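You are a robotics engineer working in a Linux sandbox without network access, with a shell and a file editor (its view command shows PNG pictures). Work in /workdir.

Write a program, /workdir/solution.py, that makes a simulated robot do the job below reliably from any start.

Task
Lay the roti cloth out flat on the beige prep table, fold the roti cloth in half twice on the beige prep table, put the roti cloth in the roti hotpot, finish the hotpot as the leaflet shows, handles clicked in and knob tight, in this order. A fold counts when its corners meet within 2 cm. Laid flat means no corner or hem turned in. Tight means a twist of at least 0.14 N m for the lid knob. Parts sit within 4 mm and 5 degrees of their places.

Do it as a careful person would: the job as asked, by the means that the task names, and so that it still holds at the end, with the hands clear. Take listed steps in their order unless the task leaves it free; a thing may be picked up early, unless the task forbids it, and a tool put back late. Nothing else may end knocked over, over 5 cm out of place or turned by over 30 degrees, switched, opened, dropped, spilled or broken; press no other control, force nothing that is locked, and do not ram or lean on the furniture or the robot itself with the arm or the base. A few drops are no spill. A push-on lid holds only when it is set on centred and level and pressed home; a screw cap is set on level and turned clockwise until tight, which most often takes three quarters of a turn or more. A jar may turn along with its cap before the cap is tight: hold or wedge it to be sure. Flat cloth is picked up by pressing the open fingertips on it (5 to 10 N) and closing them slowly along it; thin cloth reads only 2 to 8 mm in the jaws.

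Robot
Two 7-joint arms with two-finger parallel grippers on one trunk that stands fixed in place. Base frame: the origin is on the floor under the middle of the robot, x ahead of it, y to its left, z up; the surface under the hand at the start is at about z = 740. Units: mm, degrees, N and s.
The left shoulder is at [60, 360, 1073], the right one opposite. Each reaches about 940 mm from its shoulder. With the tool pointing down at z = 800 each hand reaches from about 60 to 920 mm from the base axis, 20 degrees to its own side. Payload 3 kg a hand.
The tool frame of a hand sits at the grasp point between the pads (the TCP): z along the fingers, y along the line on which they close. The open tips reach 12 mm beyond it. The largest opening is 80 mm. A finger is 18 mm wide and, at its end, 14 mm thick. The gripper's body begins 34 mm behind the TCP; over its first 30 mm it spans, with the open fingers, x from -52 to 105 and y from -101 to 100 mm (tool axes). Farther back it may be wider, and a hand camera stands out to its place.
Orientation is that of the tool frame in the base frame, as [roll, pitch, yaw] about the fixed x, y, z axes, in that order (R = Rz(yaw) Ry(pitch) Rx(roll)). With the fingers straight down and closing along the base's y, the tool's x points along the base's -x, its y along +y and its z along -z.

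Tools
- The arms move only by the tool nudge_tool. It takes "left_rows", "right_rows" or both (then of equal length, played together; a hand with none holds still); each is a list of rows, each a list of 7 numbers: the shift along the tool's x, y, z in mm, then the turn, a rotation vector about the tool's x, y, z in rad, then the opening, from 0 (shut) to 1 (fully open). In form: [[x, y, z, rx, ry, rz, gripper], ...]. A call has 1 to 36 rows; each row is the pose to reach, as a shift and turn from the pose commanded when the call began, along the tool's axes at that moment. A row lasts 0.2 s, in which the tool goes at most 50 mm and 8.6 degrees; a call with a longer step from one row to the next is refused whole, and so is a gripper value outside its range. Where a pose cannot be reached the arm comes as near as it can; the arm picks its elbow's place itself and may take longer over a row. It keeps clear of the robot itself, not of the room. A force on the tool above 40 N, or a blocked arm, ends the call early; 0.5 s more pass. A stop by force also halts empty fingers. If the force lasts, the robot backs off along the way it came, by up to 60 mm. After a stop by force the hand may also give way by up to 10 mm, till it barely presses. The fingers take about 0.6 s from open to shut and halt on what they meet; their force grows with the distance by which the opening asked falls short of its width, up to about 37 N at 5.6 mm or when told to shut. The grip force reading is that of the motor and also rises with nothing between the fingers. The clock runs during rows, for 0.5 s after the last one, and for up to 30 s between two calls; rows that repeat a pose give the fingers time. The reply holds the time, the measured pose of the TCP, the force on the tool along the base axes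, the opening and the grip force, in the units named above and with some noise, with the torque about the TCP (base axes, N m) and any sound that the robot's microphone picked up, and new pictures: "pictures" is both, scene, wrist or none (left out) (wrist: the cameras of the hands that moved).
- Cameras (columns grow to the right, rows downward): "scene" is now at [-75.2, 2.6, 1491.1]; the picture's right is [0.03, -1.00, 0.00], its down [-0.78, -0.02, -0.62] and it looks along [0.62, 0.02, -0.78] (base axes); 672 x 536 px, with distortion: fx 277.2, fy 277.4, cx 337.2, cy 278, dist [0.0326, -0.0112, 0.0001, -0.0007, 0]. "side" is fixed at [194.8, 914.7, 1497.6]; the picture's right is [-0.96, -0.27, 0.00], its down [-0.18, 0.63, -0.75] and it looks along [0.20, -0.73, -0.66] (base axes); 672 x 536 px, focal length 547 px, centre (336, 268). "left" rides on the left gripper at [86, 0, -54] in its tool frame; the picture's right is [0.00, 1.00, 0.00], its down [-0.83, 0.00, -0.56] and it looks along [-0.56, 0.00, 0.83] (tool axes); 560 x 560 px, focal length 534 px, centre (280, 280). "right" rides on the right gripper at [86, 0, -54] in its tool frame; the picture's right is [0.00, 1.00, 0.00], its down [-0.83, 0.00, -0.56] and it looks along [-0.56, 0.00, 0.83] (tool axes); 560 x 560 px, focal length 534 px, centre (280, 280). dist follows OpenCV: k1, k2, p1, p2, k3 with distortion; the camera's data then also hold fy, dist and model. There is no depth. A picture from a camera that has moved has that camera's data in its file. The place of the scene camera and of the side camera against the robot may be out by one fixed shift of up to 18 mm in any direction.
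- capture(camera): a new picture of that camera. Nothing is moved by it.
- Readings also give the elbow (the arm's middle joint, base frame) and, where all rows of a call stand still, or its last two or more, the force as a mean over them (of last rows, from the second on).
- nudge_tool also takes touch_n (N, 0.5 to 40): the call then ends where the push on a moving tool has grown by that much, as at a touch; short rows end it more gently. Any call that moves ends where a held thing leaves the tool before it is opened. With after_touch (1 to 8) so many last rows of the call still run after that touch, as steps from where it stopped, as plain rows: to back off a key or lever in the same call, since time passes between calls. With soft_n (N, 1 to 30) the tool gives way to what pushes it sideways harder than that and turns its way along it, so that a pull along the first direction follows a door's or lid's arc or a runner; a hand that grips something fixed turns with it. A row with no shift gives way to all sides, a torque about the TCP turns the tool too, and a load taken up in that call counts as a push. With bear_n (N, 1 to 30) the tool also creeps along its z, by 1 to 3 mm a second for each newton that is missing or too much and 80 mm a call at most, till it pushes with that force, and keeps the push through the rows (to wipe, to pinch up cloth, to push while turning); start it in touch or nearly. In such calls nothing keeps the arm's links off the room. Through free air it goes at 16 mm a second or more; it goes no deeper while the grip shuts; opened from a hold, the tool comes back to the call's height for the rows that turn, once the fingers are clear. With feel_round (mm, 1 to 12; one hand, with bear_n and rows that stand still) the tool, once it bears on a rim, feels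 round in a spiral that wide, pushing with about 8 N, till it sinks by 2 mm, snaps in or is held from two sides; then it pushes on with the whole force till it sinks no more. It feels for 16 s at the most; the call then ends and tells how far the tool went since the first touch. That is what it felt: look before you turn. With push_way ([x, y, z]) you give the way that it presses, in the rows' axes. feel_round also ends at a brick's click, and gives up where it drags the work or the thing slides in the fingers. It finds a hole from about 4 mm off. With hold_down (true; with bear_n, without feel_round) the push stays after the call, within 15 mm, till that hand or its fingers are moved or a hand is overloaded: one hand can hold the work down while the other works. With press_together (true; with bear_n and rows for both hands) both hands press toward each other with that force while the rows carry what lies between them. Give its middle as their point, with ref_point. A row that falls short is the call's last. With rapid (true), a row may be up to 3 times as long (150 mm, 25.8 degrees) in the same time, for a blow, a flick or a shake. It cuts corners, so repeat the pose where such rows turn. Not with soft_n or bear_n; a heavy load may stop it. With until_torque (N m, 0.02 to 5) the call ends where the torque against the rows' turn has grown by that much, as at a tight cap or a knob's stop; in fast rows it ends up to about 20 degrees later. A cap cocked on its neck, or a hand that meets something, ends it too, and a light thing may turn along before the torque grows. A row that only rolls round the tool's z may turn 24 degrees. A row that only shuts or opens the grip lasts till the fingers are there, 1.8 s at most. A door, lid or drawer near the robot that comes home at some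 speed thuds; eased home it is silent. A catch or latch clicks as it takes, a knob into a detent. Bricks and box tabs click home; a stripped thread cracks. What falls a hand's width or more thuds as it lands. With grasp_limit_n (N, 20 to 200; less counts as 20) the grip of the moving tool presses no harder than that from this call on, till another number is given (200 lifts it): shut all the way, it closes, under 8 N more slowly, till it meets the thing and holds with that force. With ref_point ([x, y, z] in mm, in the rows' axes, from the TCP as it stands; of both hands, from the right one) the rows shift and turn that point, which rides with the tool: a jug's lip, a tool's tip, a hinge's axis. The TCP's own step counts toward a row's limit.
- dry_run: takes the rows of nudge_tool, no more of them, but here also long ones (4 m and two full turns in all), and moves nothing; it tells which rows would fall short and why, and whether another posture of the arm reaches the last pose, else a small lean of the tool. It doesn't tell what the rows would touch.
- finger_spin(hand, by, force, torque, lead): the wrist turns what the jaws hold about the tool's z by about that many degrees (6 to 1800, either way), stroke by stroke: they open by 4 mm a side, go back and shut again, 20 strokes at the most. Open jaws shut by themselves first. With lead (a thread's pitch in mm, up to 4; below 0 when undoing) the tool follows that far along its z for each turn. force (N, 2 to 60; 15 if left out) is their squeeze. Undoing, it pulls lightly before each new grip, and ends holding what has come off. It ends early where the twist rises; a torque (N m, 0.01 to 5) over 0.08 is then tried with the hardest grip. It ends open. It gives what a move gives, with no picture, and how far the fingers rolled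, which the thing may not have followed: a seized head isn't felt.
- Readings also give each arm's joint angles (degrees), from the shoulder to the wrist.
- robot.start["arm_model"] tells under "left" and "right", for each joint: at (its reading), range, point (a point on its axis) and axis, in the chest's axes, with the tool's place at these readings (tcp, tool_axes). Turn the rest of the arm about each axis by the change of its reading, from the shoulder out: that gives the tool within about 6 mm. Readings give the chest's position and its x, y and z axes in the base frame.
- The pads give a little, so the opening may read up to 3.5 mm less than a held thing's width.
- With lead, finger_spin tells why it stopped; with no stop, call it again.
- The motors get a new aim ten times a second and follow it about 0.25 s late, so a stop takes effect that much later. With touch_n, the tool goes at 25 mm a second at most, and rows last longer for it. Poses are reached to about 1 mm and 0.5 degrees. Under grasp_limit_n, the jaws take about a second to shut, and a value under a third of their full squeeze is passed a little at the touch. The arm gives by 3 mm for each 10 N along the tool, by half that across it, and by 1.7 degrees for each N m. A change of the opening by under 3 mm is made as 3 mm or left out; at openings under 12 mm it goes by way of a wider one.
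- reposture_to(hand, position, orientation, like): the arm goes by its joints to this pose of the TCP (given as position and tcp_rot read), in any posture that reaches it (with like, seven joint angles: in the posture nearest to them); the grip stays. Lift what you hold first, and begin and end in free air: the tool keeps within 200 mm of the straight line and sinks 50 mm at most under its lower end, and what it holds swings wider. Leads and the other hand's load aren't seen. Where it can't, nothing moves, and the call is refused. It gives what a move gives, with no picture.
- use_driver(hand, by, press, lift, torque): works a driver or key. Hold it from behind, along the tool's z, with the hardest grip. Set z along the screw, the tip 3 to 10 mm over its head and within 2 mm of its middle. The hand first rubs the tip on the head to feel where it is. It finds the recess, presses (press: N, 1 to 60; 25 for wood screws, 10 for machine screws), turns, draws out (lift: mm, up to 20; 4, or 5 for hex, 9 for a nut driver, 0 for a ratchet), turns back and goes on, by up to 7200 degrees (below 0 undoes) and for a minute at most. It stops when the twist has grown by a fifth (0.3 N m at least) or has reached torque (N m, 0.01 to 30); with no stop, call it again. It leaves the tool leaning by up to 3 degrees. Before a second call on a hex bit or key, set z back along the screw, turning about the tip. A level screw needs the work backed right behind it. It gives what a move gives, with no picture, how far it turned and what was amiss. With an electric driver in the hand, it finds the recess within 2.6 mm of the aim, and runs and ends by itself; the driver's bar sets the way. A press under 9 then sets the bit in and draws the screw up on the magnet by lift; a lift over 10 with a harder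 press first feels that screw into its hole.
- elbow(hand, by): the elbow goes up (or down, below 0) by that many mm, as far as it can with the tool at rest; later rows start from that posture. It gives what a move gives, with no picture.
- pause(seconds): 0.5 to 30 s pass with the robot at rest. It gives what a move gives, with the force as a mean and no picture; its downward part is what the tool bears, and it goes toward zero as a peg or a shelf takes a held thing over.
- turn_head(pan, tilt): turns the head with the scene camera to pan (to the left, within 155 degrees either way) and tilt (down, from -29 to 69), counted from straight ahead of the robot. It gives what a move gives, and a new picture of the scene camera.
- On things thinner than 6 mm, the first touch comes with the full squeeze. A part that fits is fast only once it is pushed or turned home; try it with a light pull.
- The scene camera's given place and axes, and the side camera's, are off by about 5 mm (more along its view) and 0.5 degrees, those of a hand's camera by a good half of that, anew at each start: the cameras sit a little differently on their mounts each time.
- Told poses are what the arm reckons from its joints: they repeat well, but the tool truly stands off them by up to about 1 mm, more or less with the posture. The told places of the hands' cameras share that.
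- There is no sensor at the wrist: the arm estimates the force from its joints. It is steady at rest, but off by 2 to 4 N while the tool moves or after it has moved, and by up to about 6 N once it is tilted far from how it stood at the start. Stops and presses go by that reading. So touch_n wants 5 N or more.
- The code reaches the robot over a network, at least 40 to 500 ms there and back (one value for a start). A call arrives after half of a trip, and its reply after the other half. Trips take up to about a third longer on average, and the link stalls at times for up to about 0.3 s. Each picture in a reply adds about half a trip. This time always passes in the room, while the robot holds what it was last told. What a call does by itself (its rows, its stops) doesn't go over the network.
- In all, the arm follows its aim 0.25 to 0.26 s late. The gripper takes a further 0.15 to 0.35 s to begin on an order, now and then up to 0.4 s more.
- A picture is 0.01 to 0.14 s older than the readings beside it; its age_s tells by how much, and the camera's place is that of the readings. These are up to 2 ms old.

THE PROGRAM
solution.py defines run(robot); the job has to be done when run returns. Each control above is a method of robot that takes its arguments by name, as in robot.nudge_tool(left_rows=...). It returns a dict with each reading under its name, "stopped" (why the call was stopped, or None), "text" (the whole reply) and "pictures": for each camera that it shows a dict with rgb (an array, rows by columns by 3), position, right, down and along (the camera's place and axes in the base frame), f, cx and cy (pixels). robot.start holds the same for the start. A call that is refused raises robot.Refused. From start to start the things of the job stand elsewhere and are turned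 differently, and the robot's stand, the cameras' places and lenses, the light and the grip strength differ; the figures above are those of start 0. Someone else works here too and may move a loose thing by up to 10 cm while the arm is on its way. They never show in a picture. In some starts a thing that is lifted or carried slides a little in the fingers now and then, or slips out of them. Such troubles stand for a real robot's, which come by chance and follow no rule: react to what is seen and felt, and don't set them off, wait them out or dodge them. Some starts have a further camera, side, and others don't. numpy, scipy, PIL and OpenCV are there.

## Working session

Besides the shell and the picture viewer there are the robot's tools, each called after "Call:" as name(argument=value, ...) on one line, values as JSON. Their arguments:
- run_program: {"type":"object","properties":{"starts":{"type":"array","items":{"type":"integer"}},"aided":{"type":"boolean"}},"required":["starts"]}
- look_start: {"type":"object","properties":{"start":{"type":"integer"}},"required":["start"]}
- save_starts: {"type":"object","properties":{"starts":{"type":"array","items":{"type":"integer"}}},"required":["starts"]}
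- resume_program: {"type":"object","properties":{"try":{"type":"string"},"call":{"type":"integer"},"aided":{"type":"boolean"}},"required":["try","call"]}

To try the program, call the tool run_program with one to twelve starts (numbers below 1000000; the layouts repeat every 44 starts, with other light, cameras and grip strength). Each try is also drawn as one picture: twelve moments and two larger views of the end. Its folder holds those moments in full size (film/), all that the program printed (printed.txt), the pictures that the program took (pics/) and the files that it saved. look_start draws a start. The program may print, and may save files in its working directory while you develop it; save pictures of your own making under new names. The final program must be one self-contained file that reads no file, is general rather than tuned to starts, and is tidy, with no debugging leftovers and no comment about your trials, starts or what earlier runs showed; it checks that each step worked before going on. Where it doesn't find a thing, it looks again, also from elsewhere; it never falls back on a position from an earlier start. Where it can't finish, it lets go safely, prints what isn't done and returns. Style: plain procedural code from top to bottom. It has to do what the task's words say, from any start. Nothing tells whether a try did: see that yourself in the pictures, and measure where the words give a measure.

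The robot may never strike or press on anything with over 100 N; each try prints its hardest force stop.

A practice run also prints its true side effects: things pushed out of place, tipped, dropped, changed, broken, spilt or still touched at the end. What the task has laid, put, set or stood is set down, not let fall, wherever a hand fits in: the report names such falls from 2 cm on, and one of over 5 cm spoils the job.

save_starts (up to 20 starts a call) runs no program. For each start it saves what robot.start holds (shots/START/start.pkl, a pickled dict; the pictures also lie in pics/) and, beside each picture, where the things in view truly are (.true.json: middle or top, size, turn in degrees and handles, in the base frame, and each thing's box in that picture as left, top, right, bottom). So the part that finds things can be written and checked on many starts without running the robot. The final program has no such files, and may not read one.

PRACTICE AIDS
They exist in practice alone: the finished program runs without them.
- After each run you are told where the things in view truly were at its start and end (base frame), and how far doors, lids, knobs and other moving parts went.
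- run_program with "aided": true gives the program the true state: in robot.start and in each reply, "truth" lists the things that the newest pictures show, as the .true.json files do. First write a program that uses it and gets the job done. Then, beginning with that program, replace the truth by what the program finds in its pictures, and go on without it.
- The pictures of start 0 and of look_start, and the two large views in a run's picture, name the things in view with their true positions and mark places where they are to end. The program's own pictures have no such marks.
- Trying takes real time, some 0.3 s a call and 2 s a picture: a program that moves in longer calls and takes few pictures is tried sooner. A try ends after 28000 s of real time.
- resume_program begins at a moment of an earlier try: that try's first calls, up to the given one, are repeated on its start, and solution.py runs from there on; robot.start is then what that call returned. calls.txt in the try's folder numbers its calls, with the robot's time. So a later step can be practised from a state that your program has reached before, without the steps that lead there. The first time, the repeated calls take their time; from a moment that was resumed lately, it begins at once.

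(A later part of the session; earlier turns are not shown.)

```bash
cd /workdir; cat src/cloth.py
```

```text
# ---------------------------------------------------------------- handling cloth

def view_cloth(robot, z=TABLE + 2):
    cloth = locate(robot, "left", "roti cloth", lambda view: find_cloth(view, z), world["cloth"], TABLE, within=90)
    world["cloth"] = cloth["centre"]
    return cloth


def pinch_pose(hand, place, yaw, tilts=(0, 6, -6, 12, -12, 18, 24, 30)):
    """The least tilted pose in which the hand has room to pinch at a place, if there is one."""
    poses = (tip_pose(hand, place, 3, yaw, tilt) for tilt in tilts)
    return next((pose for pose in poses if has_room(hand, pose)), None)


def holds_cloth(hand):
    return gap_of(hand) > 0.8


def pinch(robot, poses, gap):
    """Press the open fingertips on the cloth and close them slowly along it. Tells whether all hands hold it."""
    for opening in (gap, gap + 10, gap + 20):
        if not descend(robot, poses, opening):
            return False
        gaps = np.concatenate([[opening] * 3, np.arange(opening - 5.5, 0, -5.5), [0] * 4])
        # Rows that only shut the grip would each wait for the fingers, so the hand stirs a little.
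        stirs = 0.3 * (-1.0) ** np.arange(len(gaps)) * (np.diff(gaps, prepend=opening) < 0)
        play(robot, {hand: [shifted(pose_of(hand), *stir * toward(pose[3])) for stir in stirs]
                     for hand, pose in poses.items()}, gaps, bear_n=8)
        poses = {hand: pose for hand, pose in poses.items() if not holds_cloth(hand)}
        if not poses:
            return True
        rise(robot, poses, 20)
    return False


def let_cloth_go(robot, hands):
    """Lower the hands to the table, open them and take them away."""
    for hand in hands:
        if holds_cloth(hand) and grip[hand] == 0:
            move(robot, {hand: [shifted(pose_of(hand), z=min(TABLE + 35 - pose_of(hand)[2], 0))]}, step=25)
    move(robot, {hand: [pose_of(hand)] for hand in hands}, hold=2, gap=50)
    rise(robot, hands, 60)
    park(robot, "right")


def over_cloth(robot):
    """Whether the cloth is still where the left hand has come down."""
    place = pose_of("left")[:2]
    plan = plan_of(glance(robot, "left", place), TABLE + 5)
    near = plan["seen"] & (np.hypot(plan["x"] - place[0], plan["y"] - place[1]) < 45)
    return np.mean(plan["green"][near] > 0.05) > 0.3


def slide(robot, stations, gap):
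    """Press the left hand's open fingertips on the cloth and take them through these poses."""
    if descend(robot, {"left": shifted(stations[0], z=8)}, gap) and over_cloth(robot):
        move(robot, {"left": [shifted(stations[0], z=-8)]}, step=8, touch_n=6)
        stations = [shifted(pose, z=pose_of("left")[2] - stations[0][2]) for pose in stations]
        track = stations[:1] * 5
        for start, end in zip(stations, stations[1:]):
            count = int(max(np.linalg.norm(end[:2] - start[:2]) / 20, abs(end[3] - start[3]) / 7.5)) + 1
            track += list(np.linspace(start, end, count + 1)[1:])
        play(robot, {"left": track + track[-1:]}, bear_n=8)
        world["cloth faces"] += pose_of("left")[3] - stations[0][3]
    rise(robot, ["left"], 50)


def shove(robot, at, to, turn=0.0, yaws=(-90, 90, 0, 180, -45, 45, -135, 135), gap=80):
    """Slide the cloth over the table as it lies. Tells whether the hand had room to."""
    for yaw in yaws:
        start = tip_pose("left", at, 5, yaw)
        stations = [start, shifted(start, *(to - at), yaw=turn)]
        if all(has_room("left", pose) for pose in stations):
            world["cloth"] = to + turned(world["cloth"] - at, turn)
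            slide(robot, stations, gap)
            return True
    return False


def both_hands(x, y, span, height, yaw):
    return {"right": leaning("right", [x, y], height, yaw), "left": leaning("left", [x, y + span], height, -yaw)}


def carry_with_both(robot, stations, **options):
    arrived = move(robot, {hand: [station[hand] for station in stations] for hand in HANDS}, **options)
    return arrived and all(holds_cloth(hand) for hand in HANDS)


# ---------------------------------------------------------------- spreading the cloth

def follows(first, second):
    """Whether the checks allow that one hem joins these corners, with the cloth to the left of it."""
    return first["kind"][1] == second["kind"][0] and first["kind"][0] != second["kind"][1]


def flat_corners(cloth):
    """The corners counterclockwise from the near right one, if the cloth lies flat with nothing turned in."""
    corners = [bend for bend in cloth["bends"] if bend["fit"] > 0.7]
    if len(corners) != 4 or not all(map(follows, corners, corners[1:] + corners[:1])):
        return None
    tips = np.array([corner["tip"] for corner in corners])
    if np.linalg.norm(tips - np.roll(tips, 1, axis=0), axis=1).min() < SIDE - 15 or cloth["area"] < 0.94:
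        return None
    return np.roll(tips, -tips.sum(axis=1).argmin(), axis=0)


def open_place():
    """Where the spread cloth has room to turn."""
    return np.array([max(world["front"] + 200, 455), world["left edge"] - 205])


def rough_side(cloth):
    """The middle of the cloth's smooth part, and the heading from there to where most is creased or missing."""
    plan, mask, even = cloth["plan"], cloth["mask"], cloth["even"]
    points = np.dstack([plan["x"], plan["y"]])
    rough = grown(mask, -15) & (even < 0.75)
    middle = points[np.unravel_index(cv2.GaussianBlur(even, (0, 0), 15).argmax(), even.shape)]
    if cloth["area"] > 0.6:
        middle, angle = best_square(cloth)
        rough |= ~mask & (np.abs(turned_all(points - middle, -angle)).max(axis=2) < SIDE / 2 - 2)
    offsets, ways = points[rough] - middle, np.arange(0, 360, 10)
    cosines = np.cos(np.radians(ways)[:, None] - np.arctan2(offsets[:, 1], offsets[:, 0]))
    return middle, ways[(cosines.clip(0) ** 3 @ np.linalg.norm(offsets, axis=1)).argmax()]


def choose_stroke(cloth, strokes, idle):
    """Where to press the cloth and which way to draw it out, after so many strokes of which the last few were idle."""
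    middle, way = rough_side(cloth)
    points = np.column_stack([cloth["plan"]["x"][cloth["mask"]], cloth["plan"]["y"][cloth["mask"]]])
    spreads, ways = np.linalg.eigh(np.cov(points.T))
    pleated = spreads[0] < 0.8 * spreads[1]
    if strokes == 0 and cloth["area"] < 0.6 or not pleated and idle < 2:
        return middle - 30 * (cloth["area"] > 0.6) * toward(way), way
    across = heading(ways[:, 0])
    way = -90 + 50 * (idle // 2) if idle else way
    way = way + wrap(across - way, 180) if pleated and idle < 4 else way
    depths = points @ toward(way)
    return points[depths < depths.min() + 70].mean(axis=0), way


def pressing_places(cloth, near, yaws):
    """Places, finger gaps and yaws, the best first, at which both fingertips stand on smooth cloth."""
    plan, depth = cloth["plan"], cv2.distanceTransform(cloth["mask"].astype(np.uint8), cv2.DIST_L2, 5)
    places, choices = plan["origin"] + 8 * np.argwhere(depth[::8, ::8] > 20)[:, ::-1], []
    for gap, yaw in itertools.product((80, 52, 28), yaws):
        tips = [places + side * (gap / 2 + 7) * toward(yaw + 90) for side in (-1, 1)]
        smooth, inside = (np.minimum(*(sample(image, plan, tip) for tip in tips)) for image in (cloth["even"], depth))
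        merits = np.minimum(smooth, 0.85) + gap / 400 - np.linalg.norm(places - near, axis=1) / 220
        choices += [(merit, place, gap, yaw) for merit, place in zip(merits[inside > 15], places[inside > 15])]
    return [choice[1:] for choice in sorted(choices, key=lambda choice: -choice[0])]


def iron(robot, cloth, near, way):
    """Press the cloth near a place, slide what lies one way from there over the table's left edge,
    so that it falls open, and draw it back."""
    centre, place, turn = cloth["centre"], open_place(), wrap(90 - way)
    for (pin, gap, _), yaw in itertools.product(pressing_places(cloth, near, [way]), (-90, 90)):
        start = tip_pose("left", pin, 5, yaw - turn)
        stations = [start] + [shifted(start, *(place + turned(pin - centre, angle) - pin), yaw=angle)
                              for angle in np.linspace(0, turn, int(abs(turn) / 14) + 2)]
        length = SIDE * 2 ** 0.5 - ((pin - cloth["outline"]) @ toward(way)).max()
        stations += [shifted(stations[-1], y=y - stations[-1][1]) for y in world["left edge"] - np.array([27] * 4 + [length + 25])]
        if all(has_room("left", pose) for pose in stations):
            world["cloth"] = stations[-1][:2] + [0, length - 195]
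            return slide(robot, stations, gap)


def fetch_heap(robot, cloth):
    """Draw the heap by its smoothest part to where it has room."""
    place = open_place()
    return any(shove(robot, pin, place + 50 * unit(place - cloth["centre"]), yaws=(yaw, yaw - 180), gap=gap)
               for pin, gap, yaw in pressing_places(cloth, rough_side(cloth)[0], range(0, 180, 30)))


def shake_out(robot, cloth, corner):
    """Lift the cloth by a corner till it hangs open, and lay it down drawn out. The fingers close along the
    diagonal, as a ridge that runs along it would fold the cloth."""
    out, place = corner["out"], open_place()
    poses = [pinch_pose("left", corner["tip"] - inset * toward(out), out + turn)
             for inset in (48, 65, 90) for turn in (90, -90, 60, -60, 120, -120)]
    if np.linalg.norm(cloth["centre"] - world["pot"]["centre"]) < POT_RADIUS:
        poses = [leaning("left", world["pot"]["centre"], POT_FLOOR - TABLE + 7, 0)]
    pose = next((pose for pose in poses if pose is not None), None)
    lay = [tip_pose("left", place + [0, y], height, 0) for y, height in ((160, 360), (160, 300), (80, 160), (-90, 25), (-170, 15))]
    for gap in (46, 58):
        if pose is not None and pinch(robot, {"left": pose}, gap):
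            if move(robot, {"left": [shifted(pose_of("left"), z=150), lay[0]]}, step=25, hold=5) and holds_cloth("left"):
                move(robot, {"left": lay[1:]}, step=20)
                world["cloth"] = place
                break
    let_cloth_go(robot, ["left"])


def spread(robot):
    """Work on the cloth until it lies flat and square on the table, and give its corners."""
    strokes, idle, area, slack = 0, 0, 0.0, 7
    for _ in range(SPREADING_MOVES):
        cloth = view_cloth(robot)
        corners, centre = flat_corners(cloth), cloth["centre"]
        idle = 0 if corners is not None or cloth["area"] > area + 0.15 * (1 - area) else idle + 1
        if corners is not None:
            short, long = sorted(corners[2:] - corners[:2], key=np.linalg.norm)
            if np.linalg.norm(long) - np.linalg.norm(short) < slack:
                return corners
            way, slack = 90 + wrap(heading(short) - 90, 180), slack + 1.5
            iron(robot, cloth, centre - 30 * toward(way), way)
        elif idle > (2 if cloth["area"] < 0.8 else 7) or np.linalg.norm(centre - world["pot"]["centre"]) < POT_RADIUS:
            shake_out(robot, cloth, max(cloth["bends"], key=lambda bend: bend["fit"]))
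            idle, area = 0, 0.0
        elif cloth["area"] > 0.6 or np.linalg.norm(open_place() - centre) < 140 or not fetch_heap(robot, cloth):
            iron(robot, cloth, *choose_stroke(cloth, strokes, idle))
            strokes, area = strokes + 1, cloth["area"]
    raise GiveUp("the cloth won't lie flat")


# ---------------------------------------------------------------- folding the cloth

def fold_is_true(robot, columns):
    """Check a fold and iron out what it has left turned in. If that doesn't help, open the cloth by its free corner."""
    for strokes_left in (2, 1, 0):
        cloth = view_cloth(robot, TABLE + 6)
        corners_meet = np.linalg.norm(np.subtract(*box_of(cloth)["ends"])) < columns * CHECK + 4
        if corners_meet and lies_true(cloth, columns):
            return True
        if not strokes_left or lies_true(cloth, columns) or cloth["area"] > columns / 32 + 0.06:
            break
        iron(robot, cloth, *choose_stroke(cloth, 1, 0))
    shake_out(robot, cloth, max(cloth["bends"], key=lambda bend: bend["tip"] @ toward(world["cloth faces"] - 45)))
    return False


def fold_line_grips(corners):
    right, left = corners[:2].mean(axis=0), corners[2:].mean(axis=0)
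    along = heading(left - right)
    grips = {"right": pinch_pose("right", right + 20 * toward(along), along, (0, -5, -10)),
             "left": pinch_pose("left", left - 20 * toward(along), along + 180, (0,))}
    return None if any(pose is None for pose in grips.values()) else grips


def square_up(robot, corners):
    """Slide the flat cloth as little as lets both hands take it by its middle line."""
    centre, turn = corners.mean(axis=0), wrap(90 - heading(corners[2:].sum(axis=0) - corners[:2].sum(axis=0)))
    places = [np.array([world["front"] + x, world["pot"]["centre"][1] + y]) for x in range(145, 260, 12) for y in range(340, 450, 10)]
    for to in sorted(places, key=lambda place: np.linalg.norm(place - centre)):
        moved, lead = to + turned_all(corners - centre, turn), 60 * unit(to - centre)
        if all(fold_line_grips(moved + margin) for margin in ((5, 5), (0, -8))) and shove(robot, centre + lead, to + turned(lead, turn), turn):
            return True
    return False


def fold_once(robot):
    """Lift the flat cloth by its middle line, so that its halves hang together, and lay it down as a strip."""
    for _ in range(3):
        corners = spread(robot)
        grips = fold_line_grips(corners)
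        if grips or not square_up(robot, corners):
            break
    if not grips:
        return False
    span = np.linalg.norm(grips["left"][:2] - grips["right"][:2]) + 1
    x, y = max(world["front"] + 45, 400), world["pot"]["centre"][1] + 262
    hang = [both_hands(x + run, y, span, height, 90) for run, height in ((100, 150), (180, 165))]
    lay = [both_hands(x + run, y, span, height, 90) for run, height in ((180, 125), (130, 100), (40, 25), (0, 10), (0, 8))]
    laid = (pinch(robot, grips, gap=50) and max(map(gap_of, HANDS)) < 4
            and carry_with_both(robot, [{hand: shifted(pose_of(hand), z=30) for hand in HANDS}] + hang, step=25, hold=4)
            and carry_with_both(robot, lay, step=20))
    let_cloth_go(robot, HANDS)
    world["cloth"], world["cloth faces"] = np.array([x + 50, y + span / 2]), 0.0
    return laid and fold_is_true(robot, 16)


def edge_pose(x, y, height, lean=SCOOP_LEAN):
    """The left hand's fingertips at this place, with the hand leaned out over the table's left edge."""
    return tip_pose("left", [x, y], height, 0, 0, -lean)


def push_over_edge(robot, length, faces):
    """Slide the folded cloth until it faces this way with one end over the table's left edge.
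    Gives the middle of its other end and the angle by which it still lies askew."""
    wanted = world["left edge"] + OVERHANG - length
    for _ in range(6):
        box = box_of(view_cloth(robot, TABLE + 5))
        world["cloth faces"] = box["faces"]
        turn, end = wrap(faces - box["faces"] - 30) + 30, min(box["ends"], key=lambda end: end[1])
        if abs(end[1] - wanted) < 5 and abs(turn) < 3:
            return end, -turn
        if abs(turn) > 30:
            shove(robot, box["centre"], box["centre"], turn, yaws=(-135, -90, -170, 90, 45, 0))
        else:
            to = np.array([np.clip(end[0], world["front"] + 85, 540), wanted + length - 62])
            shove(robot, end + (length - 62) * toward(90 - turn), to, turn, yaws=(-90, 90))
    return None, 0


def scoop(robot, x):
    """Close the left hand round what hangs over the table's left edge, one finger from below. Gives the thickness held."""
    def lower_tip_at(out, height, gap):
        across = toward(SCOOP_LEAN) * gap / 2
        return edge_pose(x, world["left edge"] + out - across[0], height + across[1])

    approach = [edge_pose(x, world["left edge"] + 30, 90, 20), lower_tip_at(55, -36, 80), lower_tip_at(5, -36, 80)]
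    closing = [(5, -26, 80), (5, -16, 72), (5, -8, 60), (4, -3, 48), (4, 0, 36), (3, 1, 24), (3, 2, 12)] + [(3, 3, 0)] * 4
    if move(robot, {"left": approach}, gap=80):
        play(robot, {"left": [lower_tip_at(*row) for row in closing]}, [row[2] for row in closing])
    return gap_of("left")


def back_off_edge(robot):
    move(robot, {"left": [pose_of("left")]}, hold=2, gap=30)
    move(robot, {"left": [shifted(pose_of("left"), y=60), shifted(pose_of("left"), y=60, z=100)]}, step=20)


def fold_again(robot):
    """Take the strip's left end at the table's edge and lay it over onto the right end."""
    for _ in range(3):
        end, skew = push_over_edge(robot, SIDE, faces=0)
        if end is None:
            return False
        off_middle = (SIDE / 4 - 48) * toward(skew)
        start = end + off_middle + SIDE * toward(90 + skew)
        if 1.2 < scoop(robot, start[0]) < 8:
            break
        back_off_edge(robot)
    else:
        return False
    crease = end[1] + SIDE / 2
    radius = world["left edge"] + 3 - crease
    arc = [edge_pose(np.interp(angle, [0, 180], [start[0], end[0] + off_middle[0]]), crease + radius * toward(angle)[0] + angle / 16,
                     0.8 * radius * toward(angle)[1] + angle / 15, np.interp(angle, [30, 130], [SCOOP_LEAN, -23]))
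           for angle in range(15, 181, 15)]
    move(robot, {"left": arc[:-2]}, step=25)
    move(robot, {"left": arc[-2:]}, step=10)
    move(robot, {"left": [pose_of("left")]}, hold=3, gap=20)
    move(robot, {"left": [shifted(pose_of("left"), y=-35, z=8), shifted(pose_of("left"), y=-50, z=60)]}, step=15)
    world["cloth"] = end + [0, SIDE / 4]
    return fold_is_true(robot, 8)


def stow(robot):
    """Take the folded cloth by its open edges at the table's edge and lay it on the floor of the pot."""
    centre = locate_pot(robot, "left")["centre"]
    for _ in range(3):
        end, skew = push_over_edge(robot, SIDE / 2 - 4, faces=180)
        if end is None:
            return False
        if 2.6 < scoop(robot, end[0] - 14 - SIDE / 2 * toward(skew)[1]) < 10:
            break
        back_off_edge(robot)
    else:
        return False
    x, edge = pose_of("left")[0], world["left edge"]
    move(robot, {"left": [edge_pose(x, edge - 10, 50), edge_pose(x, edge - 60, 130, 20), edge_pose(x, edge - 120, 200, 0)]}, step=20, hold=2)
    move(robot, {"left": [leaning("left", centre + [-14, -80], 215, 0)]}, step=30, hold=3)
    pot = find_pot(glance(robot, "left", centre))
    if pot is not None and np.linalg.norm(pot["centre"] - centre) > 12:
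        world["pot"], centre = pot, pot["centre"]
    lay = [leaning("left", centre + [-14, y], height, 0) for y, height in ((-80, 215), (-80, 130), (-53, 108), (-1, 60), (23, 30))]
    move(robot, {"left": lay}, step=15, hold=2)
    move(robot, {"left": [pose_of("left")]}, hold=3, gap=20)
    move(robot, {"left": [shifted(pose_of("left"), y=42), shifted(pose_of("left"), y=42, z=90)]}, step=12)
    world["cloth"] = centre
    cloth = view_cloth(robot, POT_FLOOR + 7)
    return np.linalg.norm(cloth["centre"] - centre) < 50 and lies_true(cloth, 8, slack=12)


def fold_and_stow(robot):
    for _ in range(4):
        if fold_once(robot) and fold_again(robot) and stow(robot):
            return park(robot, "left")
    raise GiveUp("the folds don't come out true")
```

```bash
cd /workdir; cat src/pot.py src/main.py; cat dev/hooks.py; cat dev/x9.py
```

```text
# ---------------------------------------------------------------- finishing the hotpot

def holds_part():
    """Whether something keeps the right hand's fingers from the gap that they were told."""
    return abs(gap_of("right") - grip["right"]) > 2.6


def holds_truly(name):
    return abs(gap_of("right") - TRUE_WIDTH[name]) < 2.5


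def feel_down(robot, pose):
    """Lower the right hand toward a pose till it touches something, and give the height at which it ends."""
    move(robot, {"right": [pose]}, step=8, touch_n=9)
    return pose_of("right")[2]


def press_down(robot, force, **options):
    """Press what the right hand holds straight down, and give the height at which the hand ends."""
    pose = pose_of("right")
    play(robot, {"right": [pose] * 10}, bear_n=force, push_way=(-axes(pose)[2]).tolist(), **options)
    return pose_of("right")[2]


def let_part_go(robot):
    """Ease the fingers off what they hold, from inside or outside, and lift them away."""
    inside = gap_of("right") < grip["right"] - 2.6
    set_gap(robot, "right", np.clip(gap_of("right") + (-22 if inside else 22), 0, 80))
    rise(robot, ["right"], 70)


def wrist_yaw(place, yaw):
    """Of the two yaws that give the same grip, the one that leaves the right wrist more room."""
    middle = middle_yaw("right", place)
    return middle + wrap(yaw - middle, 180)


def carry(robot, name, to):
    """Lift the held part clear of the things and take it to above a pose. Tells whether it got there in the fingers."""
    start, level = pose_of("right"), HANGS[name] + (FITTED_HANDLE_TOP if len(world["fitted handles"]) else POT_RIM)
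    lifted = at_least(shifted(start, z=45), level + min(2 * np.hypot(*start[4:]), 35))
    arrived = move(robot, {"right": [lifted]}, step=15) and move(robot, {"right": [at_least(to, level)]}, step=25)
    set_gap(robot, "right", grip["right"])
    world[name] = pose_of("right")[:2]
    return arrived and holds_part()


def set_down(robot, name, pose):
    """Take the held part to a pose and lower it till it rests there."""
    if holds_part() and carry(robot, name, pose) and move(robot, {"right": [shifted(pose, z=25)]}, step=20):
        feel_down(robot, shifted(pose, z=-45))


def locate_part(robot, name):
    """Find a part. The lid is seen from a second place as well, which tells how it is tilted."""
    if name != "lid":
        return locate(robot, "right", name, find_handle if name == "handle" else find_knob, world[name], STUD_TOP)
    first = locate(robot, "right", name, find_lid, world[name], POT_RIM, within=30)
    second = find_lid(look(robot, "right", first["centre"] + 100 * toward(bearing("right", first["centre"]) + 90), POT_RIM))
    return second and fit_ring(*(np.vstack([first[key], second[key]]) for key in ("cameras", "rays"))) or first


def grasp_choices(part):
    """The poses, grasps and leans in which the right hand has room to grip a part from above, the squarest first."""
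    slant = Rotation.align_vectors([part.get("normal", [0, 0, 1])], [[0, 0, 1]])[0].as_matrix()
    choices = []
    for lean, grasp in itertools.product(LEANS, GRASPS[part["kind"]]):
        for yaw in part["heading"] + np.array(grasp.turns):
            tcp = np.append(part["centre"] + grasp.aside * toward(yaw - 90), part["top"]) - grasp.depths[0] * slant[:, 2]
            poses = [pose_from("right", tcp, slant @ axes([0, 0, 0, wrist_yaw(tcp, yaw) + half, *lean])) for half in (0, 180)]
            choices += [(pose, grasp, lean) for pose in poses if has_room("right", pose, grasp.before)][:1]
    return choices


def close_on(robot, pose, grasp):
    """Come down on a pose and grip, at one depth after the other. Tells whether the fingers hold what they should."""
    move(robot, {"right": [at_least(shifted(pose, z=50), 890)]}, gap=grasp.before)
    if not now["stopped"] and move(robot, {"right": [shifted(pose, z=45)]}):
        for depth in grasp.depths:
            if grip["right"] != grasp.before:
                set_gap(robot, "right", grasp.before)
            feel_down(robot, shifted(pose, z=grasp.depths[0] - depth))
            if grasp.holds[0] < set_gap(robot, "right", grasp.after) < grasp.holds[1]:
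                return True
    return False


def tilted_pose(part):
    """The pose that grips a part that lies on its side, with the hand tilted toward its top."""
    place = part["centre"] + TILTED_GRASPS[part["kind"]].aside * toward(part["heading"])
    return make_pose("right", place, TABLE + 16, part["heading"], 45)


def lies_ready(part):
    """Whether a part lies on its side on bare table, headed so that the hand has room to tilt."""
    return (part["kind"] in TILTED_GRASPS and np.linalg.norm(part["centre"] - world["bare"]) < 60
            and abs(wrap(part["heading"])) < 125 and has_room("right", tilted_pose(part)))


def lay_clear(robot, name, part, lean):
    """Lay the held part on bare table, headed to the side on which the hand can tilt. A handle that is askew is laid over."""
    held, roll, ways = pose_of("right"), 30 if part["kind"] == "askew handle" else lean[1], []
    for heads in (90, -90):
        turn = heads - part["heading"]
        pose = make_pose("right", world["bare"] + turned(held[:2] - part["centre"], turn), TABLE + 50, held[3] + turn, lean[0], roll)
        tilted = make_pose("right", world["bare"] + 20 * toward(heads), TABLE + 16, heads, 45)
        ways.append((2 * within_reach("right", pose) + has_room("right", tilted), pose))
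    set_down(robot, name, max(ways, key=lambda way: way[0])[1])


def take(robot, name):
    """Find a part and grip it with the right hand. Gives the pose in which it was gripped. A part that can't be gripped
    truly where it lies is first laid on bare table. There a fallen handle is taken with a tilted hand, a fallen knob is stood up."""
    misses = []
    for _ in range(16):
        part = locate_part(robot, name)
        world[name], choices = part["centre"], grasp_choices(part)
        if lies_ready(part):
            pose = tilted_pose(part)
            if close_on(robot, pose, TILTED_GRASPS[part["kind"]]):
                if name == "handle":
                    return pose_of("right")
                move(robot, {"right": [shifted(pose, z=16), make_pose("right", pose, TABLE + 34, pose[3], -27)]}, step=8)
                feel_down(robot, shifted(pose_of("right"), z=-15))
        elif choices:
            pose, grasp, lean = choices[sum(np.linalg.norm(part["centre"] - miss) < 35 for miss in misses) % len(choices)]
            if not close_on(robot, pose, grasp):
                misses.append(part["centre"])
            elif grasp is GRASPS[name][0] and not any(lean) and pose_of("right")[2] < pose[2] + 3 and holds_truly(name):
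                return pose_of("right")
            else:
                lay_clear(robot, name, part, lean)
        let_part_go(robot)
    raise GiveUp(f"the {name} can't be gripped")


def fit_part(robot, name, goal, seat):
    """Take a part to its goal and seat it. If it slips out or doesn't go in, find it anew and try again."""
    for _ in range(6):
        pose = goal(robot)
        home = take(robot, name)
        if home[4] > 40:
            yaw = wrist_yaw(pose, pose[3] + 90)
            pose = make_pose("right", pose[:2] - 9.5 * toward(yaw), pose[2] - 9, yaw, -45)
        if carry(robot, name, pose) and seat(robot, pose):
            return
        set_down(robot, name, home)
        let_part_go(robot)
    raise GiveUp(f"the {name} doesn't go in")


def check_right_camera(robot):
    beside_pot = world["pot"]["centre"] + [-40, -290]
    measure_tint(robot, "right", beside_pot)
    world["tray"] = locate(robot, "right", "handle tray", find_tray, beside_pot, STUD_TOP, within=60)
    knob = locate(robot, "right", "knob", find_knob, world["tray"]["centre"] - [60, 0], STUD_TOP, within=30)
    world["knob"] = calibrate(robot, "right", find_knob, knob["centre"], STUD_TOP)


def socket_pose(side):
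    socket = side + wrap(world["pot"]["sockets"] - side, 180)
    place = world["pot"]["centre"] + SOCKET_RADIUS * toward(socket)
    return make_pose("right", place, FITTED_HANDLE_TOP - 7, wrist_yaw(place, socket + 90))


def handle_goal(robot, side):
    locate_pot(robot, "right")
    return socket_pose(side)


def seat_handle(robot, pose):
    """Press the handle in till it clicks. If the other socket is out of reach, draw the pot nearer by this handle."""
    if not -6 < feel_down(robot, shifted(pose, z=-10)) - pose[2] < 23:
        return False
    for force in (24, 30):
        if "snap" not in now["text"] and press_down(robot, force) > pose[2] + 6.5 and "snap" not in now["text"]:
            rise(robot, ["right"], 6)
            press_down(robot, force, feel_round=3)
    if "snap" not in now["text"] and abs(pose_of("right")[2] - pose[2]) > 6.5:
        return False
    other = socket_pose(heading(world["pot"]["centre"] - pose[:2]))
    shortfall = stretch_of("right", other) - REACH
    if shortfall > 0:
        pull = -shortfall * toward(bearing("right", other))
        move(robot, {"right": [shifted(pose, *pull)]}, step=5)
        world["pot"]["centre"] += pull
    if not holds_part():
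        return False
    let_part_go(robot)
    return True


def fit_handles(robot):
    check_right_camera(robot)
    world["bare"], left_side = world["tray"]["centre"] + [190, 0], 90 + wrap(world["pot"]["sockets"] - 90, 180)
    for side in sorted((left_side, left_side + 180), key=lambda side: stretch_of("right", socket_pose(side)) > REACH):
        world["handle"] = world["tray"]["centre"] + [20, 0]
        fit_part(robot, "handle", lambda robot: handle_goal(robot, side), seat_handle)
        world["fitted handles"] = np.vstack([world["fitted handles"], socket_pose(side)[:2]])


def lid_goal(robot):
    """Over the pot, which is taken to be where it was last seen if the lid hides its rim."""
    pot = find_pot(look(robot, "right", world["pot"]["centre"], POT_RIM)) or world["pot"]
    centre = world["pot"]["centre"] = pot["centre"]
    return make_pose("right", centre, SEATED_STUD_TOP + 3, middle_yaw("right", centre))


def seat_lid(robot, pose):
    """Set the lid in the pot's rim, let it go and see that it sits there level and centred."""
    if not -6 < feel_down(robot, shifted(pose, z=-10)) - pose[2] < 22:
        return False
    if press_down(robot, 8) > pose[2] + 2.5:
        press_down(robot, 10, feel_round=4)
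    let_part_go(robot)
    lid = locate_part(robot, "lid")
    return lid["top"] < SEATED_STUD_TOP + 3 and np.linalg.norm(lid["centre"] - pose[:2]) < 5


def fit_lid(robot):
    world["lid"] = locate(robot, "right", "lid", find_lid, world["tray"]["centre"] + [30, -280], POT_RIM, within=150)["centre"]
    world["bare"] = world["lid"]
    fit_part(robot, "lid", lid_goal, seat_lid)
    world["level in pot"] = SEATED_STUD_TOP - RING_BELOW_STUD + 3


def knob_goal(robot):
    centre = locate(robot, "right", "lid", find_lid, world["pot"]["centre"], SEATED_STUD_TOP - RING_BELOW_STUD)["centre"]
    return make_pose("right", centre, SET_KNOB_TOP - GRASPS["knob"][0].depths[0], middle_yaw("right", centre))


def regrip_knob(robot, pose):
    """Open the fingers, turn the hand back to a pose over the knob and shut them again."""
    set_gap(robot, "right", 50)
    start, above = shifted(pose_of("right"), z=7), shifted(pose, z=7)
    play(robot, {"right": np.linspace(start, above, int(abs(above[3] - start[3]) / 20) + 3)})
    move(robot, {"right": [pose]}, step=8)
    set_gap(robot, "right", 0)
    return holds_truly("knob")


def twist(robot, by, step, **options):
    """Turn the right hand clockwise, bearing down so that lid and pot hold still, and give the torque that it feels."""
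    start = pose_of("right")
    angles = np.concatenate([np.linspace(0, by, int(by / step) + 2)[1:], [by] * 3])
    play(robot, {"right": [shifted(start, yaw=-angle) for angle in angles]}, bear_n=17, **options)
    return now["right_torque"][2]


def felt_twist(robot):
    """The mean torque over a few short turns, as a single reading is coarse."""
    return np.mean([twist(robot, 6, 4) for _ in range(4)])


def screw_knob(robot, pose):
    """Set the knob on the stud and turn it until the twist has risen well over that of the loose knob."""
    if not -5 < feel_down(robot, shifted(pose, z=-9)) - pose[2] < 22:
        return False
    if press_down(robot, 8) > pose[2] + 1.5:
        press_down(robot, 8, feel_round=3)
    loose = []
    for _ in range(10):
        if not regrip_knob(robot, shifted(pose, z=-1.5, yaw=135)):
            set_gap(robot, "right", 54)
            return False
        loose = loose or [felt_twist(robot)]
        twist(robot, 230, 23, until_torque=0.3)
        torque = felt_twist(robot)
        if torque > np.median(loose) + 0.27 and holds_part():
            let_part_go(robot)
            return True
        loose.append(torque)
    let_part_go(robot)
    raise GiveUp("the knob doesn't come tight")


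def fit_knob(robot):
    fit_part(robot, "knob", knob_goal, screw_knob)


# ---------------------------------------------------------------- the job

def survey(robot):
    """Find the table's edges, the pot, the cloth and the leaflet with the left hand's camera."""
    park(robot, "right")
    measure_tint(robot, "left", [560, 420])
    corner = locate(robot, "left", "table's corner", find_table_corner, [400, 600], TABLE, within=150)["centre"]
    world["front"], world["left edge"] = calibrate(robot, "left", find_table_corner, corner + [60, -60], TABLE)
    world["cloth"] = locate_pot(robot, "left")["centre"] + [40, 220]
    world["leaflet"] = leaflet_foot(look(robot, "left", np.array([world["front"] + 320, world["cloth"][1]]), TABLE))


def let_go(robot):
    """Set down what the hands hold, open them and take them clear."""
    for hand in HANDS:
        if grip[hand] == 0 and gap_of(hand) > 0.8:
            move(robot, {hand: [shifted(pose_of(hand), z=TABLE + 20 - pose_of(hand)[2])]}, step=15, touch_n=8)
        set_gap(robot, hand, 60)
        park(robot, hand)


def run(robot):
    now.update(robot.start)
    grip.update({hand: 80 for hand in HANDS})
    steps = [("look the table over", survey), ("spread the cloth, fold it twice and put it in the hotpot", fold_and_stow),
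             ("click the handles in", fit_handles), ("put the lid on", fit_lid), ("screw the knob tight", fit_knob)]
    for index, (_, step) in enumerate(steps):
        try:
            step(robot)
        except (GiveUp, robot.Refused) as reason:
            print(f"Stopped: {reason}. Not done: {', '.join(name for name, _ in steps[index:])}.")
            let_go(robot)
            return
    park(robot, "right")
    print("The cloth lies folded in the hotpot, and the hotpot is finished.")


# ======== DEV HOOKS
import pickle, builtins, functools, time, traceback
_n = [0]; _depth = [0]; _R = [None]
def log(*a):
    with open('log.txt', 'a') as f: builtins.print(f"{now.get('time_s', 0):6.0f}" + ' ' * (1 + _depth[0]), *a, file=f)
def brief(v):
    if isinstance(v, (bool, np.bool_)) or v is None or isinstance(v, str): return str(v)
    if isinstance(v, (int, float, np.number)): return f'{float(v):.1f}'.rstrip('0').rstrip('.') if v else '0'
    if isinstance(v, dict): return '{' + ' '.join(f'{k}:{brief(x)}' for k, x in v.items() if k not in ('plan', 'mask', 'tinted', 'levels', 'outline', 'bends', 'even', 'rays', 'cameras', 'bulge', 'normal')) + '}'
    if isinstance(v, (list, tuple, np.ndarray)): return '[' + ','.join(brief(x) for x in v) + ']' if len(v) < 9 else '..'
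    return '_'
def tru(name): return [t for t in now.get('truth') or [] if t['name'] == name and 'centre' in t]
def _trace(name, args=True):
    f = globals()[name]
    @functools.wraps(f)
    def g(*a, **k):
        log(name, *(brief(x) for x in a[1:] if args), f'(call {_R[0].n})'); _depth[0] += 1
        try: r = f(*a, **k)
        finally: _depth[0] -= 1
        if r is not None: log(' ->', brief(r), 'gaps', now['left_finger_gap'], now['right_finger_gap'])
        return r
    globals()[name] = g
for _f in ('pinch', 'scoop', 'calibrate', 'take', 'press_down', 'feel_down', 'carry', 'push_over_edge', 'close_on', 'lay_clear'): _trace(_f)
for _f in ('shake_out', 'fold_once', 'fold_again', 'stow', 'fold_is_true', 'square_up', 'let_cloth_go', 'spread', 'fit_handles', 'fit_lid', 'fit_knob'): _trace(_f, False)
_slide = slide
def slide(robot, stations, gap):
    r = _slide(robot, stations, gap)
    log('slide', brief(stations[0][[0, 1, 3]].round()), brief(stations[-1][[0, 1, 3]].round()), 'gap', round(gap), '' if np.linalg.norm(pose_of('left')[:2] - stations[-1][:2]) < 5 else 'OFF ' + brief(pose_of('left')))
    return r
_glance = glance
def glance(robot, hand, aim):
    v = _glance(robot, hand, aim); _n[0] += 1
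    pic = dict(now['pictures'][hand]); name = traceback.extract_stack()[-4].name
    pickle.dump({'pic': pic, 'truth': now.get('truth'), 'tint': world['tint'][hand].copy(), 'position': v['position'], 'clear': v['clear'], 'aim': aim, 'world': dict(world), 'call': _R[0].n},
                open(f'{_n[0]:03d}_{name}.pkl', 'wb'))
    return v
_locate = locate
def locate(robot, hand, name, *a, **k):
    r = _locate(robot, hand, name, *a, **k)
    key = {'hotpot': 'roti hotpot', 'handle': 'hotpot handle', 'lid': 'hotpot lid', 'knob': 'lid knob'}.get(name, name); T = tru(key)
    if name == 'roti cloth':
        t = T[0] if T else None
        log(f'#{_n[0]} cloth a={r["area"]:.2f}', brief(r['centre'].round()), ' '.join(f"{'WPD'[sum(b['kind'])]}{b['fit']*100:.0f}" for b in r['bends'] if b['fit'] > .5), 'box', brief([box_of(r)[k] for k in ('length', 'width', 'faces')]),
            t and (brief(t['own_corners']), t['lies_open'], t['top_z']), f'(call {_R[0].n})')
    else:
        T = sorted(T, key=lambda t: np.linalg.norm(r['centre'] - t['centre'][:2]))
        log(f'#{_n[0]}', name, brief(r), T and ('err', brief(r['centre'] - T[0]['centre'][:2]), T[0]['yaw']))
    return r
_move = move
def move(robot, paths, *a, **k):
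    r = _move(robot, paths, *a, **k)
    if not r and not now['stopped']: log('MOVE SHORT', {h: (brief(pose_of(h)), brief(p[-1]), brief(now[h + '_joint angles'])) for h, p in paths.items()})
    return r
class Spy:
    def __init__(s, robot, n): s.r = robot; s.n = n; s.start = robot.start; s.Refused = robot.Refused
    def __getattr__(s, name):
        def call(**k):
            r = getattr(s.r, name)(**k); s.n += 1
            if name == 'reposture_to': log('reposture', k['hand'], brief(now[k['hand'] + '_joint angles']), brief(r[k['hand'] + '_joint angles']))
            odd = [l[:170] for l in r['text'].split('\n') if l.startswith(('heard', 'stopped')) and 'as much as was asked' not in l or 'left the' in l]
            if odd: log('!!', *odd, f'(call {s.n})')
            return r
        return call
def print(*a): log(*a); builtins.print(*a)
_run = run
def dev(robot, body=None, saved=None, n=0):
    robot = _R[0] = Spy(robot, n)
    try:
        if body is None: return _run(robot)
        now.update(robot.start); grip.update({h: 0 if gap_of(h) < 12 else min(gap_of(h), 80) for h in HANDS})
        if saved: world.update(pickle.loads(saved))
        body(robot)
    except GiveUp as e: print('GiveUp', e)
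    except Exception: log(traceback.format_exc()); raise
    finally: log('END cpu', round(time.process_time()), brief(world.get('camera error')))
_find_pot = find_pot
def find_pot(view):
    r = _find_pot(view)
    if view['position'][2] < 1100: log('potglance', brief(r), brief(world['pot']))
    return r
_over = over_cloth
def over_cloth(robot):
    r = _over(robot)
    if not r: log('!! NOT OVER CLOTH')
    return r
def cloth_only(robot):
    now.update(robot.start); grip.update({h: 80 for h in HANDS}); survey(robot); fold_and_stow(robot); log('finished')
def cloth_test(robot):
    fold_and_stow(robot); log('finished')
def fold_only(robot):
    now.update(robot.start); grip.update({h: 80 for h in HANDS}); survey(robot); log('RESULT', fold_once(robot) and fold_again(robot)); log('finished')
_flat = flat_corners
def flat_corners(cloth):
    r = _flat(cloth)
    if r is not None: log('diag', brief(np.subtract(*np.linalg.norm(r[2:] - r[:2], axis=1))))
    return r
def spread_test(robot):
    spread(robot); log('finished')
def unfold_test(robot):
    cloth = view_cloth(robot, TABLE + 6)
    shake_out(robot, cloth, max(cloth["bends"], key=lambda bend: bend["tip"] @ toward(world["cloth faces"] - 45))); spread(robot); log('finished')
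def state(robot):
    now.update(robot.capture(camera='scene'))
    return [(n[-3:], brief(t['centre']), t['yaw'], t['tilt']) for n in ('lid knob', 'hotpot lid', 'roti hotpot') for t in tru(n)]
_felt = felt_twist
def felt_twist(robot):
    r = _felt(robot); log('felt', round(r, 3), 'z', brief(pose_of('right')[2]), 'yaw', round(pose_of('right')[3]), *(state(robot) if now.get('truth') else ())); return r
def full(robot): pass
def assembly(robot):
    now.update(robot.capture(camera='scene')); t = tru('roti hotpot')[0]; world['pot'] = {'centre': np.array(t['centre'][:2]), 'sockets': t['yaw'] + 90}
    world['level in pot'] = 752.0
    park(robot, 'left'); fit_handles(robot); fit_lid(robot); fit_knob(robot); park(robot, 'right'); log('finished')
```

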